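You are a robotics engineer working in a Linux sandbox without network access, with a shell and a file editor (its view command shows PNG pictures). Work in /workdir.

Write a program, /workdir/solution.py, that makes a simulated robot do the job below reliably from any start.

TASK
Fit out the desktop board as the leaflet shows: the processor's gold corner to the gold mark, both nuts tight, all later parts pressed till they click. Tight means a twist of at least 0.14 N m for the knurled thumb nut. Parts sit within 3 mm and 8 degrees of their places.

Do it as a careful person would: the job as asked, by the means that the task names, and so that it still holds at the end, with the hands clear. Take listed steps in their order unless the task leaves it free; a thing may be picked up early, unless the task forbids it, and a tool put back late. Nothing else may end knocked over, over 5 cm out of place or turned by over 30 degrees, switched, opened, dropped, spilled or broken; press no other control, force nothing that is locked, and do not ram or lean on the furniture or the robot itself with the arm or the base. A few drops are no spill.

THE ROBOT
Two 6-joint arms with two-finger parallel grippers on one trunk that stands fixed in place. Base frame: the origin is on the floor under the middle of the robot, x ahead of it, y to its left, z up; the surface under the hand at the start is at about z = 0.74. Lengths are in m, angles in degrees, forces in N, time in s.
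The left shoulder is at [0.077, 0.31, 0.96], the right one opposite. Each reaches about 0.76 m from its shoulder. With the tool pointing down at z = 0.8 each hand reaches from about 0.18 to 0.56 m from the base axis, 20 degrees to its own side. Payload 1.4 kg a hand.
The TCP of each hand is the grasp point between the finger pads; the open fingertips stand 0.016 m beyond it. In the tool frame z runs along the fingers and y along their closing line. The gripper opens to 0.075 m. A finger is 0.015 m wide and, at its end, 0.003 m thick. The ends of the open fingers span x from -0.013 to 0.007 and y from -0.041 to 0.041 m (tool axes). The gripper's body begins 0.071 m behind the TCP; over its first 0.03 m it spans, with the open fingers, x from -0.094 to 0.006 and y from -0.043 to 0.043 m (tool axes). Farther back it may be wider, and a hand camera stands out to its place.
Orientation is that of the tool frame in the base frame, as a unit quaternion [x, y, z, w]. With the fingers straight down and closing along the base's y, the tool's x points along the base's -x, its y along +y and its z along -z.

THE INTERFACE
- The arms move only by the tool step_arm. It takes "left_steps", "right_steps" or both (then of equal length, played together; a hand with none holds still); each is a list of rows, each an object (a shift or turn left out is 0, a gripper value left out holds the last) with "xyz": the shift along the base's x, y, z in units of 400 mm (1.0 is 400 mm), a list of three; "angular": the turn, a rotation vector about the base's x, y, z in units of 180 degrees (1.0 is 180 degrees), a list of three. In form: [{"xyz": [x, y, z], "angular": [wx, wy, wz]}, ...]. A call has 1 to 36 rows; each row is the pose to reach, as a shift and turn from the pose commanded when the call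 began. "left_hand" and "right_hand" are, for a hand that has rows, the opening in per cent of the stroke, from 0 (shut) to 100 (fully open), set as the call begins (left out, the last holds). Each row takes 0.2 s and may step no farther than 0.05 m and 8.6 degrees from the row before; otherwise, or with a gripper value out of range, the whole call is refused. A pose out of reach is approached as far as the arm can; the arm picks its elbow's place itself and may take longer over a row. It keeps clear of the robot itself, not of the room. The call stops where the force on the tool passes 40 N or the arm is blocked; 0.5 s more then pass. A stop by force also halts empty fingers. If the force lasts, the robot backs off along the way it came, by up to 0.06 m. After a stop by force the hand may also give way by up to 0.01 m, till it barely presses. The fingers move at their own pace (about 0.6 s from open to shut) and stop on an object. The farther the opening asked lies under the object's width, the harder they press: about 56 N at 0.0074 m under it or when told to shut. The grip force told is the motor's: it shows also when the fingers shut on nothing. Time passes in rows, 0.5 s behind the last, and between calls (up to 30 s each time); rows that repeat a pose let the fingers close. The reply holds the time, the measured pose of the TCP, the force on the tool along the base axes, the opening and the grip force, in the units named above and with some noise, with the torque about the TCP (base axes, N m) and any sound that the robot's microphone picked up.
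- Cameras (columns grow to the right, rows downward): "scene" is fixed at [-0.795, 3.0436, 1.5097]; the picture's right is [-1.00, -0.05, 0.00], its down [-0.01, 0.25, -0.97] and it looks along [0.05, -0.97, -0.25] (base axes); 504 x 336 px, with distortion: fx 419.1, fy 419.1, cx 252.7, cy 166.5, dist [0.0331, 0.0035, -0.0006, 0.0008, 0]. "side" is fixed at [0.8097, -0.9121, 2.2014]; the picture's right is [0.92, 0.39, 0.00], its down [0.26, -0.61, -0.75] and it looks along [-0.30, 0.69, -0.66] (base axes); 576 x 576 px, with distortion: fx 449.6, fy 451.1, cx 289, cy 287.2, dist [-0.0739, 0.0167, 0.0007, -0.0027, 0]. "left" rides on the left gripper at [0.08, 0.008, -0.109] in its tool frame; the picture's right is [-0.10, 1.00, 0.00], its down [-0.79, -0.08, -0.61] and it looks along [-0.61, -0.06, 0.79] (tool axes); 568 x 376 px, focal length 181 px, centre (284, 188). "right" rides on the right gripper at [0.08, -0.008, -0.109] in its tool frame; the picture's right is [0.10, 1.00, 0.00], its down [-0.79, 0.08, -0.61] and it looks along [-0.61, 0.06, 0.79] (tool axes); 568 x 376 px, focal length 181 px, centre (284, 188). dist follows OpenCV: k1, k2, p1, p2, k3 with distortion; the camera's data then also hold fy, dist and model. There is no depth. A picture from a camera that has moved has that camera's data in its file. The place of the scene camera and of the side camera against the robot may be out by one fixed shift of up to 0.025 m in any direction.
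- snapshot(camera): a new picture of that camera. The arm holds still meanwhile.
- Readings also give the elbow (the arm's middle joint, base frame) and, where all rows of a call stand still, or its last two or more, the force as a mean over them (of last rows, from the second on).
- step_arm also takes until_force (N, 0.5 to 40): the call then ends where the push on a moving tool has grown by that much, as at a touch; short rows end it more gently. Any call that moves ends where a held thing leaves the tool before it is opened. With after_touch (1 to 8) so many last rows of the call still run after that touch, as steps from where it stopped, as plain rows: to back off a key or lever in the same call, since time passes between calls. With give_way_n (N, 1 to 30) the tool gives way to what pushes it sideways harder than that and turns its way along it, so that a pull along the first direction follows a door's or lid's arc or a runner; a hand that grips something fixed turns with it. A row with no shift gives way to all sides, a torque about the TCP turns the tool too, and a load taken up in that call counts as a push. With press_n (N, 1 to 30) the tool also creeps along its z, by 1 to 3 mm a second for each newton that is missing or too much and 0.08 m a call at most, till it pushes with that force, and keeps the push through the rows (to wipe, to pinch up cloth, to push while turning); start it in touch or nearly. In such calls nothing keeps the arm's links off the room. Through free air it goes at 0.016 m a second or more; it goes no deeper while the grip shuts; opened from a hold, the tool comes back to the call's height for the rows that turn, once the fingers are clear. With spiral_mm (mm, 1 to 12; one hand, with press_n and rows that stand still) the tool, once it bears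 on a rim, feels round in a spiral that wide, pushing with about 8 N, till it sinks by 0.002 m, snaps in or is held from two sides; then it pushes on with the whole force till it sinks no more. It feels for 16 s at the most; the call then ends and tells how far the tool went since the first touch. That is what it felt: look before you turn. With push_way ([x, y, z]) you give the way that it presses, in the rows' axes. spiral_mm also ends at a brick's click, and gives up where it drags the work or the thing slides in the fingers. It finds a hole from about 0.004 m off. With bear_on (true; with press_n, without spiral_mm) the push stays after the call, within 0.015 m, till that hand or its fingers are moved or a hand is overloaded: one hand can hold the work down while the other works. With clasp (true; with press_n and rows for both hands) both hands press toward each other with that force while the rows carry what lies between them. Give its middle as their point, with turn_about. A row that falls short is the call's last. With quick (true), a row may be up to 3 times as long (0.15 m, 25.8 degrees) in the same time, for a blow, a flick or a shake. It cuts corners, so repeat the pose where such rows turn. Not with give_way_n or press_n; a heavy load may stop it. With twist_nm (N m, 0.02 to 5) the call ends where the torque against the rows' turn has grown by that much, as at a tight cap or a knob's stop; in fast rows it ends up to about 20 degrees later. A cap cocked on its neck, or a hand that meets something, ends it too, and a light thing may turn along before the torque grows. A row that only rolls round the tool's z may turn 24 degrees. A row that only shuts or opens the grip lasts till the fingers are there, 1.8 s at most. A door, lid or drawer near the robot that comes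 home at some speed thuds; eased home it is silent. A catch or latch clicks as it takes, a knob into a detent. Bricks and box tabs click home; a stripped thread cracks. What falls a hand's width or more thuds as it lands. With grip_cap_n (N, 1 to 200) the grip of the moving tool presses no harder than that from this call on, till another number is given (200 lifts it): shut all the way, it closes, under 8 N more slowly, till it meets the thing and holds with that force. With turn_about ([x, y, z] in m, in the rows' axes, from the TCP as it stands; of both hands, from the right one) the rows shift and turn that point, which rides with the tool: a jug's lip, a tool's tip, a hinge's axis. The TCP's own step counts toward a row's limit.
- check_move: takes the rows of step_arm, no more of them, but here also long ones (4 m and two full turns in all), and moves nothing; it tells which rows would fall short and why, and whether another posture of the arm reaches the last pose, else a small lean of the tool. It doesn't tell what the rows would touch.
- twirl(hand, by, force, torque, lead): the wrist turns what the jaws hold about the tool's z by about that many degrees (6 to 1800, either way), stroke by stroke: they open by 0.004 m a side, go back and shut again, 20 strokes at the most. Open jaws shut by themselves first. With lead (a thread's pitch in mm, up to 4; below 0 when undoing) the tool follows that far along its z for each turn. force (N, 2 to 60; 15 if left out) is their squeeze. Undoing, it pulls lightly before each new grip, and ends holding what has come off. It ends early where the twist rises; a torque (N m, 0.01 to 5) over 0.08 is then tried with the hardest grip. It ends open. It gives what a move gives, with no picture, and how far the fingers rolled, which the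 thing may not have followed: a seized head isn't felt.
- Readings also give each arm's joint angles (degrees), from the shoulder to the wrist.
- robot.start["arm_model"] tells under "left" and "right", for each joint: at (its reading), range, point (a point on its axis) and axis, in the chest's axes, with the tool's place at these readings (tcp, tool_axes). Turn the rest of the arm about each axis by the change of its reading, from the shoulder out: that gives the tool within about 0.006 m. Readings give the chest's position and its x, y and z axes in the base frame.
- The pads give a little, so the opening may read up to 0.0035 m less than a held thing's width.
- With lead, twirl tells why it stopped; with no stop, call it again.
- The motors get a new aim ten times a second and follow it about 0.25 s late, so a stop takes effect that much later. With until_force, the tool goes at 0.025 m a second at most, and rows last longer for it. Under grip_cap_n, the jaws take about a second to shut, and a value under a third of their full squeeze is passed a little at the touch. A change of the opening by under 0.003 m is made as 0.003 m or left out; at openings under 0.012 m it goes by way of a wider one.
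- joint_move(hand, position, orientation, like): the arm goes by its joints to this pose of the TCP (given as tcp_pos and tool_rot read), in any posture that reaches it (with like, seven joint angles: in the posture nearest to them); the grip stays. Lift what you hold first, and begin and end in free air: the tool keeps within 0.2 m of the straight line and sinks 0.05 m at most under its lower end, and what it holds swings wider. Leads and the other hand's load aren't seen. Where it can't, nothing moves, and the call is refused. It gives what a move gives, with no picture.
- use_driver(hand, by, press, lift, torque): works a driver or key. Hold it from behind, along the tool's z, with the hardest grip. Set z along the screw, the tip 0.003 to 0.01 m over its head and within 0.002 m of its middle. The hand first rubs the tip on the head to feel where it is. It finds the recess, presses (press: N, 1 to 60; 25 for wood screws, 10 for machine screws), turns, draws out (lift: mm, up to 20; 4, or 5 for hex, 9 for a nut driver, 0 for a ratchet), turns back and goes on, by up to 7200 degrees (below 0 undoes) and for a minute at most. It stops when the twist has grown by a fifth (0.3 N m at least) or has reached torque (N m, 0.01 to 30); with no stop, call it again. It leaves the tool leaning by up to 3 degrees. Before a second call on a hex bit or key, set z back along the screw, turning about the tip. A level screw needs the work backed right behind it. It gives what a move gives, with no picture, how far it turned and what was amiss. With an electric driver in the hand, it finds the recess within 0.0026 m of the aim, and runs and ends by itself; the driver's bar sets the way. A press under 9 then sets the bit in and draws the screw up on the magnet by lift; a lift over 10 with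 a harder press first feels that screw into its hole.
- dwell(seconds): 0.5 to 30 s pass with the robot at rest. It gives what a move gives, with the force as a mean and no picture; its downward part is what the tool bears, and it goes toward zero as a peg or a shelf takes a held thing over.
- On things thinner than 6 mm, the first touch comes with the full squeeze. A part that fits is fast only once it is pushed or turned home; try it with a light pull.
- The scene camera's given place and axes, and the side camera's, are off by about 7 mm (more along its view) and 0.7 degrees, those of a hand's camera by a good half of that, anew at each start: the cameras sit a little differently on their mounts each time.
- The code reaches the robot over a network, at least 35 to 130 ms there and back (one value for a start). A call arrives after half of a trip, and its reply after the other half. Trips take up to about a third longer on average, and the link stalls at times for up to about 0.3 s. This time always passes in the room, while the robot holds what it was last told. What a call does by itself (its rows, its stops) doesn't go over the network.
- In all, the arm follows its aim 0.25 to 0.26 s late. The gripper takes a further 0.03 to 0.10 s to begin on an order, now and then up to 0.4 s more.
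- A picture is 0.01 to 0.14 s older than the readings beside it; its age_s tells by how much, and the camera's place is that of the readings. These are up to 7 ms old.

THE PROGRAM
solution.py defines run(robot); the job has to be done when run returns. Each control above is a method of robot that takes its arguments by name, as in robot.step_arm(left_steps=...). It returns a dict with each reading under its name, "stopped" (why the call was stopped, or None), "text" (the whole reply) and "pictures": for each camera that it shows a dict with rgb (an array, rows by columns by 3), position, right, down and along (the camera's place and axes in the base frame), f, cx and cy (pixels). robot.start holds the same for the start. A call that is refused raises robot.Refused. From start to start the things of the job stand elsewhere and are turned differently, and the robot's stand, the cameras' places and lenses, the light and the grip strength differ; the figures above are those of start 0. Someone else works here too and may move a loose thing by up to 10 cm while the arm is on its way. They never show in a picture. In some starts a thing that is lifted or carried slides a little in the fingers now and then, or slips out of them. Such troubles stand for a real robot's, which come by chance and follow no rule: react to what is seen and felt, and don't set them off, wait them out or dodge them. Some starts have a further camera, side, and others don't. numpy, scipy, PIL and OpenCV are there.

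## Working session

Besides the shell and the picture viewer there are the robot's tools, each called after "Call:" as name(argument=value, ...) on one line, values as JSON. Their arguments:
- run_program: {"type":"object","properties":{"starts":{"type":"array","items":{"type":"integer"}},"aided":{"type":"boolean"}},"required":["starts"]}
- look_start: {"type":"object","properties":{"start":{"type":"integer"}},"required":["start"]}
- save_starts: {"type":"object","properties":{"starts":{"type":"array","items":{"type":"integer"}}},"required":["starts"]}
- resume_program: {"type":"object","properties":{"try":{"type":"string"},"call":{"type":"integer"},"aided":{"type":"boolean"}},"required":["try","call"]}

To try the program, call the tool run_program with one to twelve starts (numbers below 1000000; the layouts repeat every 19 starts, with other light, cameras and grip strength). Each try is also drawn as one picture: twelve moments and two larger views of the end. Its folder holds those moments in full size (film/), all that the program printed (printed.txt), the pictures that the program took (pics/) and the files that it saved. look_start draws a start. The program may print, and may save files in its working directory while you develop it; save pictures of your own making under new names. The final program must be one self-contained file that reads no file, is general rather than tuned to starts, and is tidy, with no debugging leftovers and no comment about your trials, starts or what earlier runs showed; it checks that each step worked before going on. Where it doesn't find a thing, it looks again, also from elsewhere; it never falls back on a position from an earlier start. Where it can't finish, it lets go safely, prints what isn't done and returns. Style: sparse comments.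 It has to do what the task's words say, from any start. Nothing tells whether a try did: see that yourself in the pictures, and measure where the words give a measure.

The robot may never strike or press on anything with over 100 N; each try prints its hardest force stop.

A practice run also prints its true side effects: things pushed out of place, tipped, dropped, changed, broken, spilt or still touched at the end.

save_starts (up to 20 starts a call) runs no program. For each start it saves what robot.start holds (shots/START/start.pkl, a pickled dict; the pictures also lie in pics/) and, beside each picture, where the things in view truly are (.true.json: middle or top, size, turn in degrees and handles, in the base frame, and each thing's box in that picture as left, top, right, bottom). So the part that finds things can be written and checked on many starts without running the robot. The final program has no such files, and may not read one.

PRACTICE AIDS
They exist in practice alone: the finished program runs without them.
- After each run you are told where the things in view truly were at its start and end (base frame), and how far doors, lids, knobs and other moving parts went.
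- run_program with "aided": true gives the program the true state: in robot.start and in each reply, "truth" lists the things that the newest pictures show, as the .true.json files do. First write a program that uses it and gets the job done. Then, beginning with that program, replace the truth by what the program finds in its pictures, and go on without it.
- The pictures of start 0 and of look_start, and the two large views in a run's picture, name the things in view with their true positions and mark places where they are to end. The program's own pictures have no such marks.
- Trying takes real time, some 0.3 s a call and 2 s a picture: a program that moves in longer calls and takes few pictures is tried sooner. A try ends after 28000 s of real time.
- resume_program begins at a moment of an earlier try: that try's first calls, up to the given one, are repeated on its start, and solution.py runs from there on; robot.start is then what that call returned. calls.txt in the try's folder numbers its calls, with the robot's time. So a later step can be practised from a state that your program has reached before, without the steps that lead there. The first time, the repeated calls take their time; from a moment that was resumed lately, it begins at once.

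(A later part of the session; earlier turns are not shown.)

```bash
cd /workdir && ls -la . src tools runs && cat runs/007_start8/printed.txt
```

```text
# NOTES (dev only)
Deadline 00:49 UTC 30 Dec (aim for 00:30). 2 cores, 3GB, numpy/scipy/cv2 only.
.:
total 916
drwxr-xr-x 11 agent agent   4096 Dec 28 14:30 .
drwxr-xr-x 22 root  root    4096 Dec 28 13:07 ..
drwxr-xr-x  2 agent agent   4096 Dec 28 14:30 __pycache__
drwxr-xr-x  2 agent agent   4096 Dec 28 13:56 dev
-rw-r--r--  1 agent agent    975 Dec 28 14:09 kin8.pkl
-rw-r--r--  1 agent agent   1484 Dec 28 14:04 look.py
-rwxr-xr-x  1 agent agent     96 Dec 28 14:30 mk.sh
drwxr-xr-x  2 agent agent   4096 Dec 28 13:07 pics
-rw-r--r--  1 agent agent   7181 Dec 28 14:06 poses8.pkl
drwxr-xr-x  8 agent agent   4096 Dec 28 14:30 runs
-rw-r--r--  1 agent agent   4781 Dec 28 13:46 sfm.py
-rw-r--r--  1 agent agent 732986 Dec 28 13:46 sfm8.pkl
drwxr-xr-x 21 agent agent   4096 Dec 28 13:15 shots
-rw-r--r--  1 agent agent    953 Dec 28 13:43 show.py
-rw-r--r--  1 agent agent  36258 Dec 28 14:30 solution.py
drwxr-xr-x  2 agent agent   4096 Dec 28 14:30 src
drwxr-xr-x  3 agent agent   4096 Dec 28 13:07 start0
-rw-r--r--  1 agent agent    630 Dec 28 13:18 t1.py
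-rw-r--r--  1 agent agent    466 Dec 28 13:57 t10.py
-rw-r--r--  1 agent agent    413 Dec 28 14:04 t11.py
-rw-r--r--  1 agent agent   1060 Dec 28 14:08 t12.py
-rw-r--r--  1 agent agent   4067 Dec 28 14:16 t13.py
-rw-r--r--  1 agent agent    631 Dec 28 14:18 t14.py
-rw-r--r--  1 agent agent   6518 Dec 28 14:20 t15.py
-rw-r--r--  1 agent agent   1687 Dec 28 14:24 t16.py
-rw-r--r--  1 agent agent   3350 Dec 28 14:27 t17.py
-rw-r--r--  1 agent agent    236 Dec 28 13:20 t2.py
-rw-r--r--  1 agent agent    735 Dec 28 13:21 t3.py
-rw-r--r--  1 agent agent    447 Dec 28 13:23 t4.py
-rw-r--r--  1 agent agent    493 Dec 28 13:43 t5.py
-rw-r--r--  1 agent agent   1870 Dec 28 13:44 t6.py
-rw-r--r--  1 agent agent   2336 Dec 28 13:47 t7.py
-rw-r--r--  1 agent agent   1664 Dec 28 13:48 t8.py
-rw-r--r--  1 agent agent    833 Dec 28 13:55 t9.py
-rw-r--r--  1 agent agent    576 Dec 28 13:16 tab.py
drwxr-xr-x  2 agent agent   4096 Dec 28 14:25 tools
drwxr-xr-x  2 agent agent   4096 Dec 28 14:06 v
-rw-r--r--  1 agent agent    346 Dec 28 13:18 vw.py
-rw-r--r--  1 agent agent   3527 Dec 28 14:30 x1.py

runs:
total 32
drwxr-xr-x  8 agent agent 4096 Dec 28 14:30 .
drwxr-xr-x 11 agent agent 4096 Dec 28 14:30 ..
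drwxr-xr-x  3 agent agent 4096 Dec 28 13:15 002_start1
drwxr-xr-x  4 agent agent 4096 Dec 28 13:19 003_start0
drwxr-xr-x  4 agent agent 4096 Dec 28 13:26 004_start8
drwxr-xr-x  4 agent agent 4096 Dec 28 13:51 005_start8
drwxr-xr-x  4 agent agent 4096 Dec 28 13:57 006_start8
drwxr-xr-x  4 agent agent 4096 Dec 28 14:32 007_start8

src:
total 56
drwxr-xr-x  2 agent agent 4096 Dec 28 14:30 .
drwxr-xr-x 11 agent agent 4096 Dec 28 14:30 ..
-rw-r--r--  1 agent agent 4937 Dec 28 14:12 a_geom.py
-rw-r--r--  1 agent agent 5283 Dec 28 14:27 b_render.py
-rw-r--r--  1 agent agent 3481 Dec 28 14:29 c_models.py
-rw-r--r--  1 agent agent 8537 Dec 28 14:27 d_track.py
-rw-r--r--  1 agent agent 6715 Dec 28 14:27 e_calib.py
-rw-r--r--  1 agent agent 2995 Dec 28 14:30 f_arm.py
-rw-r--r--  1 agent agent  783 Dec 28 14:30 z_dev.py

tools:
total 20
drwxr-xr-x  2 agent agent 4096 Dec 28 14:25 .
drwxr-xr-x 11 agent agent 4096 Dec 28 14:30 ..
-rw-r--r--  1 agent agent  870 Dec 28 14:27 base.py
-rw-r--r--  1 agent agent 2785 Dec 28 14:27 efit.py
-rw-r--r--  1 agent agent 3336 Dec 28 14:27 mfit.py
3 d [-31.36  31.43   4.6 ] [ 1.09 -0.75 -0.17] share 0.92 n 400
5 d [-4.31 10.49 -2.96] [ 1.15 -0.35  0.39] share 0.84 n 364
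7 d [3.23 0.36 0.54] [ 0.28 -0.15 -0.39] share 0.86 n 374
9 d [ 0.86  1.09 -0.27] [-0.4   0.06  0.28] share 0.87 n 378
11 d [-2.7  -1.7  -0.96] [-0.67  0.48  0.28] share 0.76 n 330
13 d [2.74 1.13 1.72] [ 0.28 -0.39 -0.35] share 0.91 n 395
15 d [ 1.84 -0.17  1.14] [ 0.01 -0.18 -0.14] share 0.94 n 409
17 d [0.85 2.2  0.06] [ 0.19 -0.2  -0.02] share 0.86 n 372
19 d [0.07 0.62 0.42] [-0.08  0.19 -0.06] share 0.90 n 390
21 d [2.23 0.07 0.23] [ 0.02 -0.25 -0.15] share 0.93 n 402
23 d [ 0.76  1.05 -0.53] [ 0.18 -0.01  0.08] share 0.93 n 402
25 d [ 0.88 -0.76  0.12] [-0.11 -0.07 -0.13] share 0.92 n 398
27 d [1.28 0.62 0.29] [ 0.12 -0.11 -0.04] share 0.89 n 387
29 d [ 3.23  1.69 -0.09] [ 0.09  0.08 -0.2 ] share 0.83 n 358
31 d [1.54 0.34 0.17] [ 0.09 -0.15 -0.06] share 0.89 n 388
33 d [ 1.13 -1.01 -0.56] [-0.07 -0.1   0.02] share 0.83 n 361
35 d [-1.64  2.97  0.64] [0.35 0.19 0.36] share 0.88 n 382
37 d [-0.29 -0.39 -0.26] [-0.    0.09  0.11] share 0.85 n 367
39 d [1.48 0.01 1.16] [-0.07 -0.18  0.07] share 0.90 n 390
41 d [-0.15  1.61  0.45] [0.05 0.05 0.13] share 0.89 n 386
43 d [-0.3   1.55  0.35] [ 0.1  -0.02  0.13] share 0.92 n 398
45 d [-2.73  0.61 -0.93] [-0.05  0.53  0.  ] share 0.89 n 386
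47 d [0.21 0.75 0.59] [-0.   -0.07  0.15] share 0.91 n 394
49 d [-0.85 -0.26 -0.12] [-0.03  0.09 -0.06] share 0.90 n 393
51 d [-1.01  1.02  0.2 ] [-0.03 -0.04  0.33] share 0.92 n 400
53 d [0.93 2.56 2.57] [ 0.4  -0.2  -0.01] share 0.94 n 408
55 d [-0.14  0.49  0.28] [-0.03 -0.09  0.18] share 0.90 n 391
repeatability
3 2 [ 0.24  0.88  0.97 -1.31  1.26  1.  ] [ 0.15  0.81  0.89 -0.8   0.96  0.4 ]
3 2 [ 0.26  1.32  0.52 -1.28  1.16  1.  ] [ 0.22  1.27  0.49 -0.58  0.95  0.6 ]
3 2 [ 0.5   1.58  0.78 -1.2   1.08  1.11] [ 0.46  1.46  0.52 -0.74  0.77  0.7 ]
3 4 [ 0.38  1.41  0.36 -0.73  0.97  0.71] [ 0.38  0.92 -0.01 -0.1   0.77  0.31]
3 4 [ 0.28  0.87  1.42 -1.31  1.07  0.71] [ 0.28  0.82  1.31 -0.79  0.87  0.6 ]
3 4 [ 0.37  1.69  0.33 -0.65  1.07  0.9 ] [ 0.34  1.49  0.29 -0.59  0.96  0.7 ]
3 8 [ 0.42  1.37  0.78 -0.89  0.85  0.7 ] [ 0.39  1.39  0.69 -0.59  0.84  0.7 ]
3 8 [ 0.41  1.26  0.87 -1.1   0.85  0.9 ] [ 0.4   1.27  0.81 -1.06  0.74  0.79]
3 8 [ 0.39  1.38  0.85 -0.93  0.97  0.71] [ 0.38  1.35  0.77 -0.69  0.87  0.6 ]
5 4 [ 0.31  1.51  0.26 -0.93  1.04  0.8 ] [ 0.29  1.36  0.28 -0.58  0.78  0.3 ]
5 4 [ 0.42  1.2   0.93 -1.36  1.05  1.01] [ 0.41  1.12  0.78 -0.86  0.78  0.7 ]
5 4 [ 0.36  1.31  0.82 -1.27  0.97  1.  ] [ 0.32  1.32  0.69 -0.81  0.75  0.6 ]
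5 10 [ 0.44  1.42  0.55 -0.84  0.86  0.9 ] [ 0.38  1.44  0.49 -0.62  0.74  0.8 ]
5 10 [ 0.52  1.19  1.11 -1.27  0.85  0.6 ] [ 0.5   1.12  1.13 -1.07  0.78  0.4 ]
5 10 [ 0.33  0.98  1.48 -1.4   1.05  0.5 ] [ 0.31  0.9   1.4  -1.08  0.84  0.5 ]
-3 4 [-0.34 -1.71 -1.01  0.91 -1.03 -0.8 ] [-0.32 -1.67 -0.92  0.58 -0.93 -0.49]
-3 4 [-0.5  -1.94 -0.5   0.53 -0.72 -0.7 ] [-0.5  -1.9  -0.52  0.29 -0.45 -0.6 ]
-3 4 [-0.41 -2.41  0.11  0.23 -0.93 -0.5 ] [-0.36 -2.2   0.41 -0.17 -0.74 -0.3 ]
-5 8 [-0.51 -1.9  -0.87  0.65 -0.73 -0.8 ] [-0.52 -1.89 -0.84  0.57 -0.63 -0.39]
-5 8 [-0.5  -2.04 -0.11  0.22 -0.75 -0.7 ] [-0.48 -1.46 -0.17  0.23 -0.65 -0.5 ]
-5 8 [-0.59 -1.62 -1.2   0.92 -0.65 -1.  ] [-0.55 -1.63 -0.92  0.51 -0.54 -0.8 ]
press 0
101 d [-0.36  0.72  0.57] [-0.11  0.3   0.27] share 0.83 n 360
10 err [ 0.34  0.6  -0.05 -0.35  0.77 -0.69] pos [ 3.9  -5.   15.41] F [4.38, 2.26, 0.77] [-0.06, 0.02, -0.05] 
4 err [ 0.36  0.98  0.5  -0.62  0.78 -0.69] pos [ 6.14 -3.54 14.58] F [1.67, 0.45, 1.46] [-0.1, 0.02, -0.07] 
-2 err [ 0.3   1.32  0.85 -0.67  0.76 -0.59] pos [ 8.28 -1.99 12.57] F [1.71, 0.56, 2.24] [-0.07, -0.01, -0.08] 
-8 err [ 0.32  1.47  0.72 -0.6   0.76 -0.59] pos [ 8.61 -1.74  7.27] F [0.88, 0.21, 2.95] [-0.06, 0.03, -0.03] 
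106 d [-0.16  0.84 -0.21] [0.07 0.23 0.18] share 0.78 n 340
-14 err [ 0.29  1.74  0.28 -0.32  0.75 -0.59] pos [ 8.63 -1.69  1.61] F [0.91, 0.0, 2.59] [-0.12, 0.03, -0.06] 
-20 err [ 0.28  1.95  0.38 -0.62  0.75 -0.59] pos [ 8.72 -1.5  -2.19] F [1.14, -0.1, 4.9] [-0.07, 0.03, -0.04] 
109 d [ 0.12  0.76 -0.71] [0.05 0.28 0.1 ] share 0.79 n 342
-26 err [ 0.28  2.45  0.64 -1.41  0.75 -0.49] pos [ 8.65 -1.59 -2.71] F [-4.57, -3.88, 5.83] [-0.05, 0.03, -0.05] 
-32 err [ 0.27  2.97  0.87 -2.16  0.75 -0.49] pos [ 8.63 -1.51 -3.27] F [-4.39, -3.72, 7.47] [-0.04, 0.0, -0.05] 
-38 err [ 0.26  3.52  1.06 -2.91  0.74 -0.5 ] pos [ 8.62 -1.42 -3.67] F [-4.73, -3.56, 9.55] [-0.07, 0.05, -0.08] 
113 d [-0.04  0.9  -2.22] [0.03 0.32 0.16] share 0.79 n 341
-44 err [ 0.26  4.16  1.16 -3.66  0.74 -0.5 ] pos [ 8.62 -1.42 -3.67] F [-5.25, -3.98, 10.97] [-0.03, 0.03, -0.03] 
-50 err [ 0.26  4.74  1.3  -4.39  0.74 -0.4 ] pos [ 8.72 -1.42 -4.06] F [-2.65, -2.03, 12.75] [-0.13, 0.11, -0.05] 
-56 err [ 0.24  5.44  1.18 -4.97  0.74 -0.4 ] pos [ 8.53 -1.33 -4.57] F [-8.04, -5.96, 14.53] [-0.05, 0.05, -0.1] 
-62 err [ 0.23  6.09  1.2  -5.66  0.73 -0.4 ] pos [ 8.52 -1.24 -4.77] F [-5.04, -4.26, 15.99] [-0.09, 0.15, -0.01] 
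-68 err [ 0.24  6.56  1.51 -6.55  0.73 -0.4 ] pos [ 8.25 -1.39 -5.26] F [-9.15, -6.27, 17.96] [-0.08, 0.08, -0.07] 
-74 err [ 0.24  7.11  1.68 -7.37  0.74 -0.4 ] pos [ 8.32 -1.33 -5.65] F [-8.66, -6.22, 20.01] [-0.12, 0.07, -0.08] 
-80 err [ 0.25  7.82  1.63 -8.04  0.74 -0.4 ] pos [ 8.46 -1.22 -5.66] F [-3.01, -2.55, 22.08] [-0.2, 0.19, -0.07] 
-86 err [ 0.25  8.62  1.31 -8.52  0.74 -0.4 ] pos [ 8.55 -1.17 -6.1 ] F [-6.75, -4.95, 23.73] [-0.16, 0.13, -0.1] 
press 40
125 d [-0.36  0.06 -0.3 ] [-0.12  0.15  0.18] share 0.80 n 346
10 err [-0.29  1.53  0.65 -0.85  0.16 -0.35] pos [ 2.15  6.85 28.4 ] F [0.71, 1.35, 3.3] [-0.07, 0.07, -0.02] 
4 err [-0.29  1.54  0.73 -0.77  0.16 -0.35] pos [ 3.01  7.37 23.22] F [0.82, 1.15, 2.92] [-0.09, 0.15, -0.05] 
-2 err [-0.28  1.54  0.65 -0.8   0.16 -0.35] pos [ 2.73  7.21 16.67] F [0.49, 0.95, 3.33] [-0.06, 0.07, -0.04] 
-8 err [-0.25  1.59  0.38 -0.58  0.17 -0.35] pos [2.63 6.75 9.98] F [0.42, 1.19, 2.97] [-0.08, 0.1, 0.01] 
130 d [0.23 0.4  0.17] [ 0.08 -0.01  0.23] share 0.71 n 309
-14 err [-0.25  1.7   0.28 -0.52  0.17 -0.35] pos [2.85 6.8  4.62] F [0.77, 1.59, 3.08] [-0.03, 0.11, -0.06] 
-20 err [-0.24  1.75  0.27 -0.74  0.18 -0.35] pos [ 2.44  6.44 -1.51] F [-1.42, 0.13, 3.66] [-0.1, 0.1, -0.05] 
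133 d [ 0.51  0.51 -0.01] [ 0.11 -0.07  0.18] share 0.70 n 306
-26 err [-0.24  2.46  0.24 -1.42  0.18 -0.35] pos [ 2.47  6.46 -1.94] F [-4.1, -1.71, 6.43] [-0.14, 0.13, -0.1] 
-32 err [-0.23  3.17  0.2  -2.12  0.18 -0.35] pos [ 2.42  6.34 -2.59] F [-6.51, -2.93, 8.46] [-0.1, 0.18, -0.1] 
-38 err [-0.24  3.92  0.09 -2.76  0.18 -0.35] pos [ 2.45  6.31 -3.02] F [-7.05, -3.32, 10.4] [-0.17, 0.17, -0.05] 
137 d [ 0.41  0.37 -1.41] [ 0.09 -0.06  0.1 ] share 0.70 n 306
-44 err [-0.26  4.72 -0.06 -3.37  0.17 -0.35] pos [ 2.5   6.29 -3.32] F [-9.28, -4.9, 12.77] [-0.18, 0.2, -0.03] 
-50 err [-0.27  5.49 -0.19 -4.02  0.17 -0.35] pos [ 2.54  6.29 -3.72] F [-12.51, -6.56, 14.69] [-0.18, 0.18, -0.09] 
-56 err [-0.24  6.24 -0.4  -4.58  0.18 -0.35] pos [ 2.5   6.36 -4.52] F [-17.77, -9.74, 18.05] [-0.11, 0.07, -0.09] 
-62 err [-0.24  6.99 -0.44 -5.4   0.18 -0.35] pos [ 2.27  6.22 -5.15] F [-20.7, -11.97, 20.73] [-0.13, 0.08, -0.08] 
142 d [-0.24  0.25 -3.17] [-0.06  0.23  0.51] share 0.68 n 294
```

```bash
cd /workdir && cat src/a_geom.py src/b_render.py src/c_models.py
```

```text
"""Fits out the desktop board with two arms, guided by the two hand cameras."""
import itertools
import re

import cv2
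import numpy as np
from scipy.spatial.transform import Rotation

MM = 1e-3
DEG = np.pi / 180
SIDE = {'left': 1, 'right': -1}
OTHER = {'left': 'right', 'right': 'left'}
X, Y, Z = np.eye(3)


# ---------------------------------------------------------------- geometry

def turn(axis, angle):
    """Rotation matrices about a coordinate axis, for one angle or an array of them."""
    c, s = np.cos(angle), np.sin(angle)
    R = np.zeros(np.shape(angle) + (3, 3))
    i, j = (axis + 1) % 3, (axis + 2) % 3
    R[..., axis, axis], R[..., i, i], R[..., j, j], R[..., j, i], R[..., i, j] = 1, c, c, s, -s
    return R


def rx(angle):
    return turn(0, angle)


def ry(angle):
    return turn(1, angle)


def rz(angle):
    return turn(2, angle)


def pose(R=np.eye(3), p=(0, 0, 0)):
    T = np.zeros(np.broadcast_shapes(np.shape(R)[:-2], np.shape(p)[:-1]) + (4, 4))
    T[..., :3, :3], T[..., :3, 3], T[..., 3, 3] = R, p, 1
    return T


def inv(T):
    R = np.swapaxes(T[..., :3, :3], -1, -2)
    return pose(R, -(R @ T[..., :3, 3:])[..., 0])


def apply(T, points):
    return points @ np.swapaxes(T[..., :3, :3], -1, -2) + T[..., None, :3, 3].reshape(
        T.shape[:-2] + (1,) * (np.ndim(points) > 1) + (3,))


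def rotvec(R):
    return Rotation.from_matrix(R).as_rotvec()


def rotmat(w):
    return Rotation.from_rotvec(w).as_matrix()


def moved(T, step):
    """T shifted by step[:3] and turned by step[3:] about its own origin, in the outer axes."""
    return pose(rotmat(step[3:]) @ T[:3, :3], T[:3, 3] + step[:3])


def shifted(T, shift):
    return pose(T[..., :3, :3], T[..., :3, 3] + shift)


def difference(A, B):
    """The step for which moved(B, step) is A."""
    return np.r_[A[:3, 3] - B[:3, 3], rotvec(A[:3, :3] @ B[:3, :3].T)]


def norm(v):
    return np.linalg.norm(v, axis=-1)


def spread(shift, angle):
    """A diagonal pose covariance from standard deviations in mm and degrees."""
    return np.diag(np.r_[np.ones(3) * shift * MM, np.ones(3) * angle * DEG] ** 2)


# ---------------------------------------------------------------- arm kinematics

TOOL = np.array([[0., 0, 1], [0, 1, 0], [-1, 0, 0]])
AXES = (2, 1, 1, 1, 2, 0)
LINKS = np.array([(0.02, 0, 0), (0, 0, 0.264), (0.245, 0, 0.06), (0.074, 0, 0), (0, 0, 0), (0.1663, 0, -0.044)])
LOW = np.array([-140, -88, -76.2, -88, -88, -118]) * DEG
HIGH = np.array([140, 118, 85, 88, 88, 118]) * DEG


def shoulder(side):
    return np.array([0.06, 0.3 * SIDE[side], 0.96])


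def chain(side, q):
    """Tool pose, joint origins and joint axes, for one set of joint angles or an array of them."""
    p, R, origins, axes = shoulder(side) + 0 * q[..., :3], np.eye(3), [], []
    for j in range(6):
        R = R @ turn(AXES[j], q[..., j])
        origins.append(p)
        axes.append(R[..., AXES[j]])
        p = p + R @ LINKS[j]
    return pose(R @ TOOL, p), np.stack(origins, -2), np.stack(axes, -2)


def fk(side, q):
    return chain(side, q)[0]


def jacobian(side, q, point=None):
    T, origins, axes = chain(side, q)
    return np.vstack([np.cross(axes, (T[:3, 3] if point is None else point) - origins).T, axes.T])


def ik(side, T):
    """Joint angles and their least distance from a limit, which is negative out of reach."""
    R = T[..., :3, :3] @ TOOL.T
    w = T[..., :3, 3] - R @ LINKS[5] - shoulder(side)
    base = np.arctan2(w[..., 1], w[..., 0])
    R = rz(-base) @ R
    pitch = np.arctan2(-R[..., 2, 0], R[..., 0, 0])
    x = np.hypot(w[..., 0], w[..., 1]) - LINKS[0, 0] - LINKS[3, 0] * np.cos(pitch)
    z = w[..., 2] + LINKS[3, 0] * np.sin(pitch)
    a, b = norm(LINKS[1]), norm(LINKS[2])
    cosine = (x * x + z * z - a * a - b * b) / (2 * a * b)
    bend = np.arccos(np.clip(cosine, -1, 1))
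    upper = np.arctan2(x, z) - np.arctan2(b * np.sin(bend), a + b * np.cos(bend))
    elbow = bend - np.arctan2(LINKS[2, 0], LINKS[2, 2])
    q = np.stack([base, upper, elbow, pitch - upper - elbow, np.arcsin(np.clip(R[..., 1, 0], -1, 1)),
                  np.arctan2(-R[..., 1, 2], R[..., 1, 1])], -1)
    room = np.minimum(q - LOW, HIGH - q)
    room[..., 2] = np.minimum(0.4 * bend + np.minimum(1 - cosine, 0), HIGH[2] - elbow)
    return q, room.min(-1)


def pointing(yaw=0.0, tilt=0.0, roll=0.0):
    """Tool axes: fingers down, leaned by tilt toward the heading yaw, and rolled."""
    return rz(yaw) @ ry(-tilt) @ np.diag([-1., 1, -1]) @ rz(roll)


def weight_torque(side, q):
    T, origins, axes = chain(side, q)
    centres = np.array([origins[1:3].mean(0), origins[2:4].mean(0), 0.3 * origins[3] + 0.7 * origins[4],
                        apply(T, np.array([-0.044, 0, -0.15])), apply(T, np.array([-0.035, 0, -0.09]))])
    weights = -9.81 * np.array([1.4, 1.0, 0.45, 0.4, 0.65])[:, None] * Z
    return np.array([axes[j] @ np.cross(centres - origins[j], weights)[max(0, j - 1):].sum(0) for j in range(6)])


# ---------------------------------------------------------------- solids and their pictures

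WIDTH, HEIGHT, FOCAL = 568, 376, 181.0
CENTRE = np.array([283.5, 187.5])


class Solid:
    """A convex body: a polygon drawn out along an axis. Lengths are given in mm."""

    def __init__(self, outline, axis, span, colour, hard=True):
        outline = np.array(outline, float) * MM
        i, j = (axis + 1) % 3, (axis + 2) % 3
        edges = np.roll(outline, -1, 0) - outline
        out = np.c_[edges[:, 1], -edges[:, 0]] / norm(edges)[:, None]
        out *= np.sign(out[0] @ (outline[0] - outline.mean(0)))
        low, high = sorted(np.array(span) * MM)
        self.normals = np.zeros((len(out) + 2, 3))
        self.normals[:-2, [i, j]], self.normals[-2:, axis] = out, (-1, 1)
        self.offsets = np.r_[(out * outline).sum(1), -low, high]
        self.corners = np.zeros((2 * len(out), 3))
        self.corners[:, [i, j]], self.corners[:, axis] = np.tile(outline, (2, 1)), np.repeat([low, high], len(out))
        self.colour, self.hard = colour, hard


def span(extent):
    return (-extent / 2, extent / 2) if np.isscalar(extent) else tuple(extent)


def box(x, y, z, colour, at=(0, 0), hard=True):
    """Each extent is a pair of bounds, or one size about the middle."""
    (x0, x1), (y0, y1) = np.add(span(x), at[0]), np.add(span(y), at[1])
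    return Solid([(x0, y0), (x1, y0), (x1, y1), (x0, y1)], 2, span(z), colour, hard)


def disc(at, diameter, extent, colour, axis=2, hard=True, sides=12):
    angles = (np.arange(sides) + 0.5) * 2 * np.pi / sides
    outline = np.add(at, 1.015 * diameter / 2 * np.c_[np.cos(angles), np.sin(angles)])
    return Solid(outline, axis, span(extent), colour, hard)


class Model:
    def __init__(self, solids):
        self.solids = solids
        self.normals = np.vstack([s.normals for s in solids])
        self.offsets = np.concatenate([s.offsets for s in solids])
        self.colours = np.vstack([np.tile(s.colour, (len(s.offsets), 1)) for s in solids]).astype(np.float32)
        self.ends = np.cumsum([0] + [len(s.offsets) for s in solids])
        self.bounds = np.array([(s.corners.min(0), s.corners.max(0)) for s in solids])
        self.boxes = np.array([list(itertools.product(*b.T)) for b in self.bounds])
        self.low, self.high = self.bounds[:, 0].min(0), self.bounds[:, 1].max(0)
        self.middle = (self.low + self.high) / 2
        self.corners = np.vstack([s.corners for s in solids])


def project(camera, points):
    local = (points - camera[:3, 3]) @ camera[:3, :3]
    return local[..., :2] / np.maximum(local[..., 2:], 0.004) * FOCAL + CENTRE


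def rays(camera, pixels):
    return np.concatenate([(pixels - CENTRE) / FOCAL, np.ones_like(pixels[..., :1])], -1) @ camera[:3, :3].T


def window(camera, points, margin):
    pixels = project(camera, points)
    low = np.clip(pixels.min(0) - margin, 0, (WIDTH, HEIGHT)).astype(int)
    high = np.clip(pixels.max(0) + margin + 1, 0, (WIDTH, HEIGHT)).astype(int)
    return (*low, *high)


def shade(normals):
    return 0.66 + 0.34 * normals[:, 2:]


def render(things, camera, frame, zoom=2):
    """Face colours, and the face, inverse depth and thing at each subpixel. things: (model, pose) pairs."""
    u0, v0, u1, v1 = frame
    size = np.array([u1 - u0, v1 - v0]) * zoom
    us, vs = [((start + (np.arange(n) + 0.5) / zoom - 0.5 - c) / FOCAL).astype(np.float32)
              for start, n, c in zip((u0, v0), size, CENTRE)]
    near = np.zeros(size[::-1], np.float32)
    face = np.zeros(size[::-1], np.int32)
    colours, owners = [np.zeros((1, 3))], [-1]
    for index, (model, T) in enumerate(things):
        M = inv(camera) @ T
        normals = model.normals @ M[:3, :3].T
        offsets = model.offsets + normals @ M[:3, 3]
        planes = (normals / np.where(abs(offsets) < 1e-7, 1e-7, offsets)[:, None]).astype(np.float32)
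        corners = model.boxes @ M[:3, :3].T + M[:3, 3]
        pixels = (project(np.eye(4), corners) - (u0, v0) + 0.5) * zoom
        lows, highs = np.clip(pixels.min(1), 0, size).astype(int), np.clip(pixels.max(1) + 1, 0, size).astype(int)
        for k in np.flatnonzero((highs > lows).all(1) & (corners[..., 2].max(1) > 0.004)):
            (a, b), (c, d) = lows[k], highs[k]
            ids = np.arange(model.ends[k], model.ends[k + 1])
            front = offsets[ids] <= -1e-7
            if not front.any():
                continue
            P = planes[ids, :, None, None]
            w = (P[:, 0] * us[a:c] + P[:, 2]) + P[:, 1] * vs[b:d, None]
            entry = w[front].min(0)
            hit = (entry > w[~front].max(0)) & (entry > near[b:d, a:c])
            np.copyto(near[b:d, a:c], entry, where=hit)
            for n in np.flatnonzero(front):
                np.copyto(face[b:d, a:c], ids[n] + len(owners), where=hit & (w[n] == entry))
        colours.append(model.colours * shade(model.normals @ T[:3, :3].T))
        owners += [index] * len(offsets)
    return np.vstack(colours).astype(np.float32), face, near, np.array(owners)[face]


def shrink(image, zoom):
    return cv2.resize(image.astype(np.float32), (image.shape[1] // zoom, image.shape[0] // zoom),
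                      interpolation=cv2.INTER_AREA)


def blur(image, sigma):
    return cv2.GaussianBlur(image, (0, 0), sigma)


# ---------------------------------------------------------------- the board and its parts

WHITE, BLACK, SLIT = (185, 185, 178), (52, 52, 54), (40, 40, 40)
SILVER, STEEL, GREY = (165, 168, 170), (135, 138, 142), (100, 102, 110)
GOLD, RED, GREEN = (190, 150, 60), (175, 52, 48), (50, 120, 70)
BLUE, MAT, PINK, WOOD = (48, 76, 130), (58, 105, 142), (195, 155, 168), (180, 150, 100)
TABLE_Z, BOARD_Z = 0.74, 0.754
SOCKET = (-48, -15)
STUDS = ((-48, 43), (-48, -73))


def rim(at, inner, wall, height, colour, gap=0):
    x, y = np.divide(inner, 2)
    solids = [box(2 * (x + wall), (s * y, s * (y + wall)), height, colour, at) for s in (1, -1)]
    runs = [(gap / 2, y), (-y, -gap / 2)] if gap else [(-y, y)]
    return solids + [box((s * x, s * (x + wall)), run, height, colour, at) for s in (1, -1) for run in runs]


def tray(at, inner, wall, floor, height, colour, gap=0):
    return rim(at, inner, wall, (0, height), colour, gap) + [box(*inner, (0, floor), colour, at)]


def slot(at, outer, height, colour, wall=2.3):
    return [box(*outer, (0, height), colour, at),
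            box(*np.subtract(outer, 2 * wall), (0, height + 0.03), np.multiply(colour, 0.3), at, False)]


def board_solids():
    solids = [box(244, 244, (-1.6, 0), BLUE), box(255, 255, (-14, -8.7), BLACK), box(23, 299, (-14, -10.5), BLACK)]
    solids += [disc((0, y), 9, (-11, -7.2), WHITE) for y in (-139.7, 139.7)]
    solids += [disc((x, y), 6, (0, 1.5), SILVER, hard=False) for x in (-116, 116) for y in (-116, 116)]
    solids += tray(SOCKET, (40.5, 40.5), 3, 3, 5.7, WHITE, 20) + tray((62, 38), (36.6, 36.6), 1.9, 1.5, 4, BLACK, 20)
    solids += tray((14, -20), (22.6, 80.7), 1.9, 2, 9, BLACK, 34) + [box(22, (22.3, 27.5), (0, 5.5), WHITE, (14, 0))]
    solids += tray((104, 102), (12.8, 12.8), 2, 1, 4.3, WHITE)
    for y in (18, -48):
        solids += tray((-109, y), (14.6, 56.6), 1.8, 1, 3.5, BLACK, 26)
    for at, length in (((58, -14), 27.4), ((54, -70), 31.4), ((62, 98), 19.4), ((104, 66), 19.4), ((108, -50), 89.4)):
        solids += slot(at, (7.4, length), 6.2, WHITE, 1.8)
    solids += slot((18, 50), (8.1, 24.3), 8.5, BLACK, 2)
    for y, colour in ((106, WHITE), (96, BLACK), (86, WHITE), (76, BLACK)):
        solids += slot((-42, y), (138.2, 7.5), 6, colour, 2.4)
        solids += [box(5, 7.5, (0, 10.6), colour, (-42 + x, y)) for x in (-71.6, 71.6)]
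    for at in STUDS:
        solids += [disc(at, 9, (0, 13.8), STEEL), disc(at, 5, (13.8, 31.5), SILVER)]
    for x, length, height in ((-16, 24, 27.6), (-46, 22, 15.6), (-72, 18, 29.6), (-96, 18, 25.6)):
        solids.append(box(length, 22, (0, height), SILVER, (x, -111)))
    for k in range(10):
        at = (-93.5, 38 - 13 * k)
        solids += [disc(at, 6.1, (0, 6.8), SILVER, sides=8), disc(at, 4.2, (0, 6.85), (160, 70, 75), 2, False, 8)]
    return solids + [Solid([(-85, 28.5), (-85, 16), (-72.5, 16)], 2, (0, 0.05), GOLD, False)]


BOARD = Model(board_solids())


def fingers(opening):
    """Both fingers in the tool frame, each a wedge cut out of a plate."""
    solids = []
    for s in (1, -1):
        inner = opening / MM / 2
        finger = Solid([(16, 6.5), (16, -2), (-16, -22), (-56, -78), (-56, 6.5)], 1, (s * inner, s * (inner + 24)), BLACK)
        slope = np.array([0, s, 0.3]) / np.hypot(1, 0.3)
        finger.normals = np.vstack([finger.normals, slope])
        finger.offsets = np.r_[finger.offsets, slope @ (0, s * (inner + 2), 16) * MM]
        solids.append(finger)
    return Model(solids)
```

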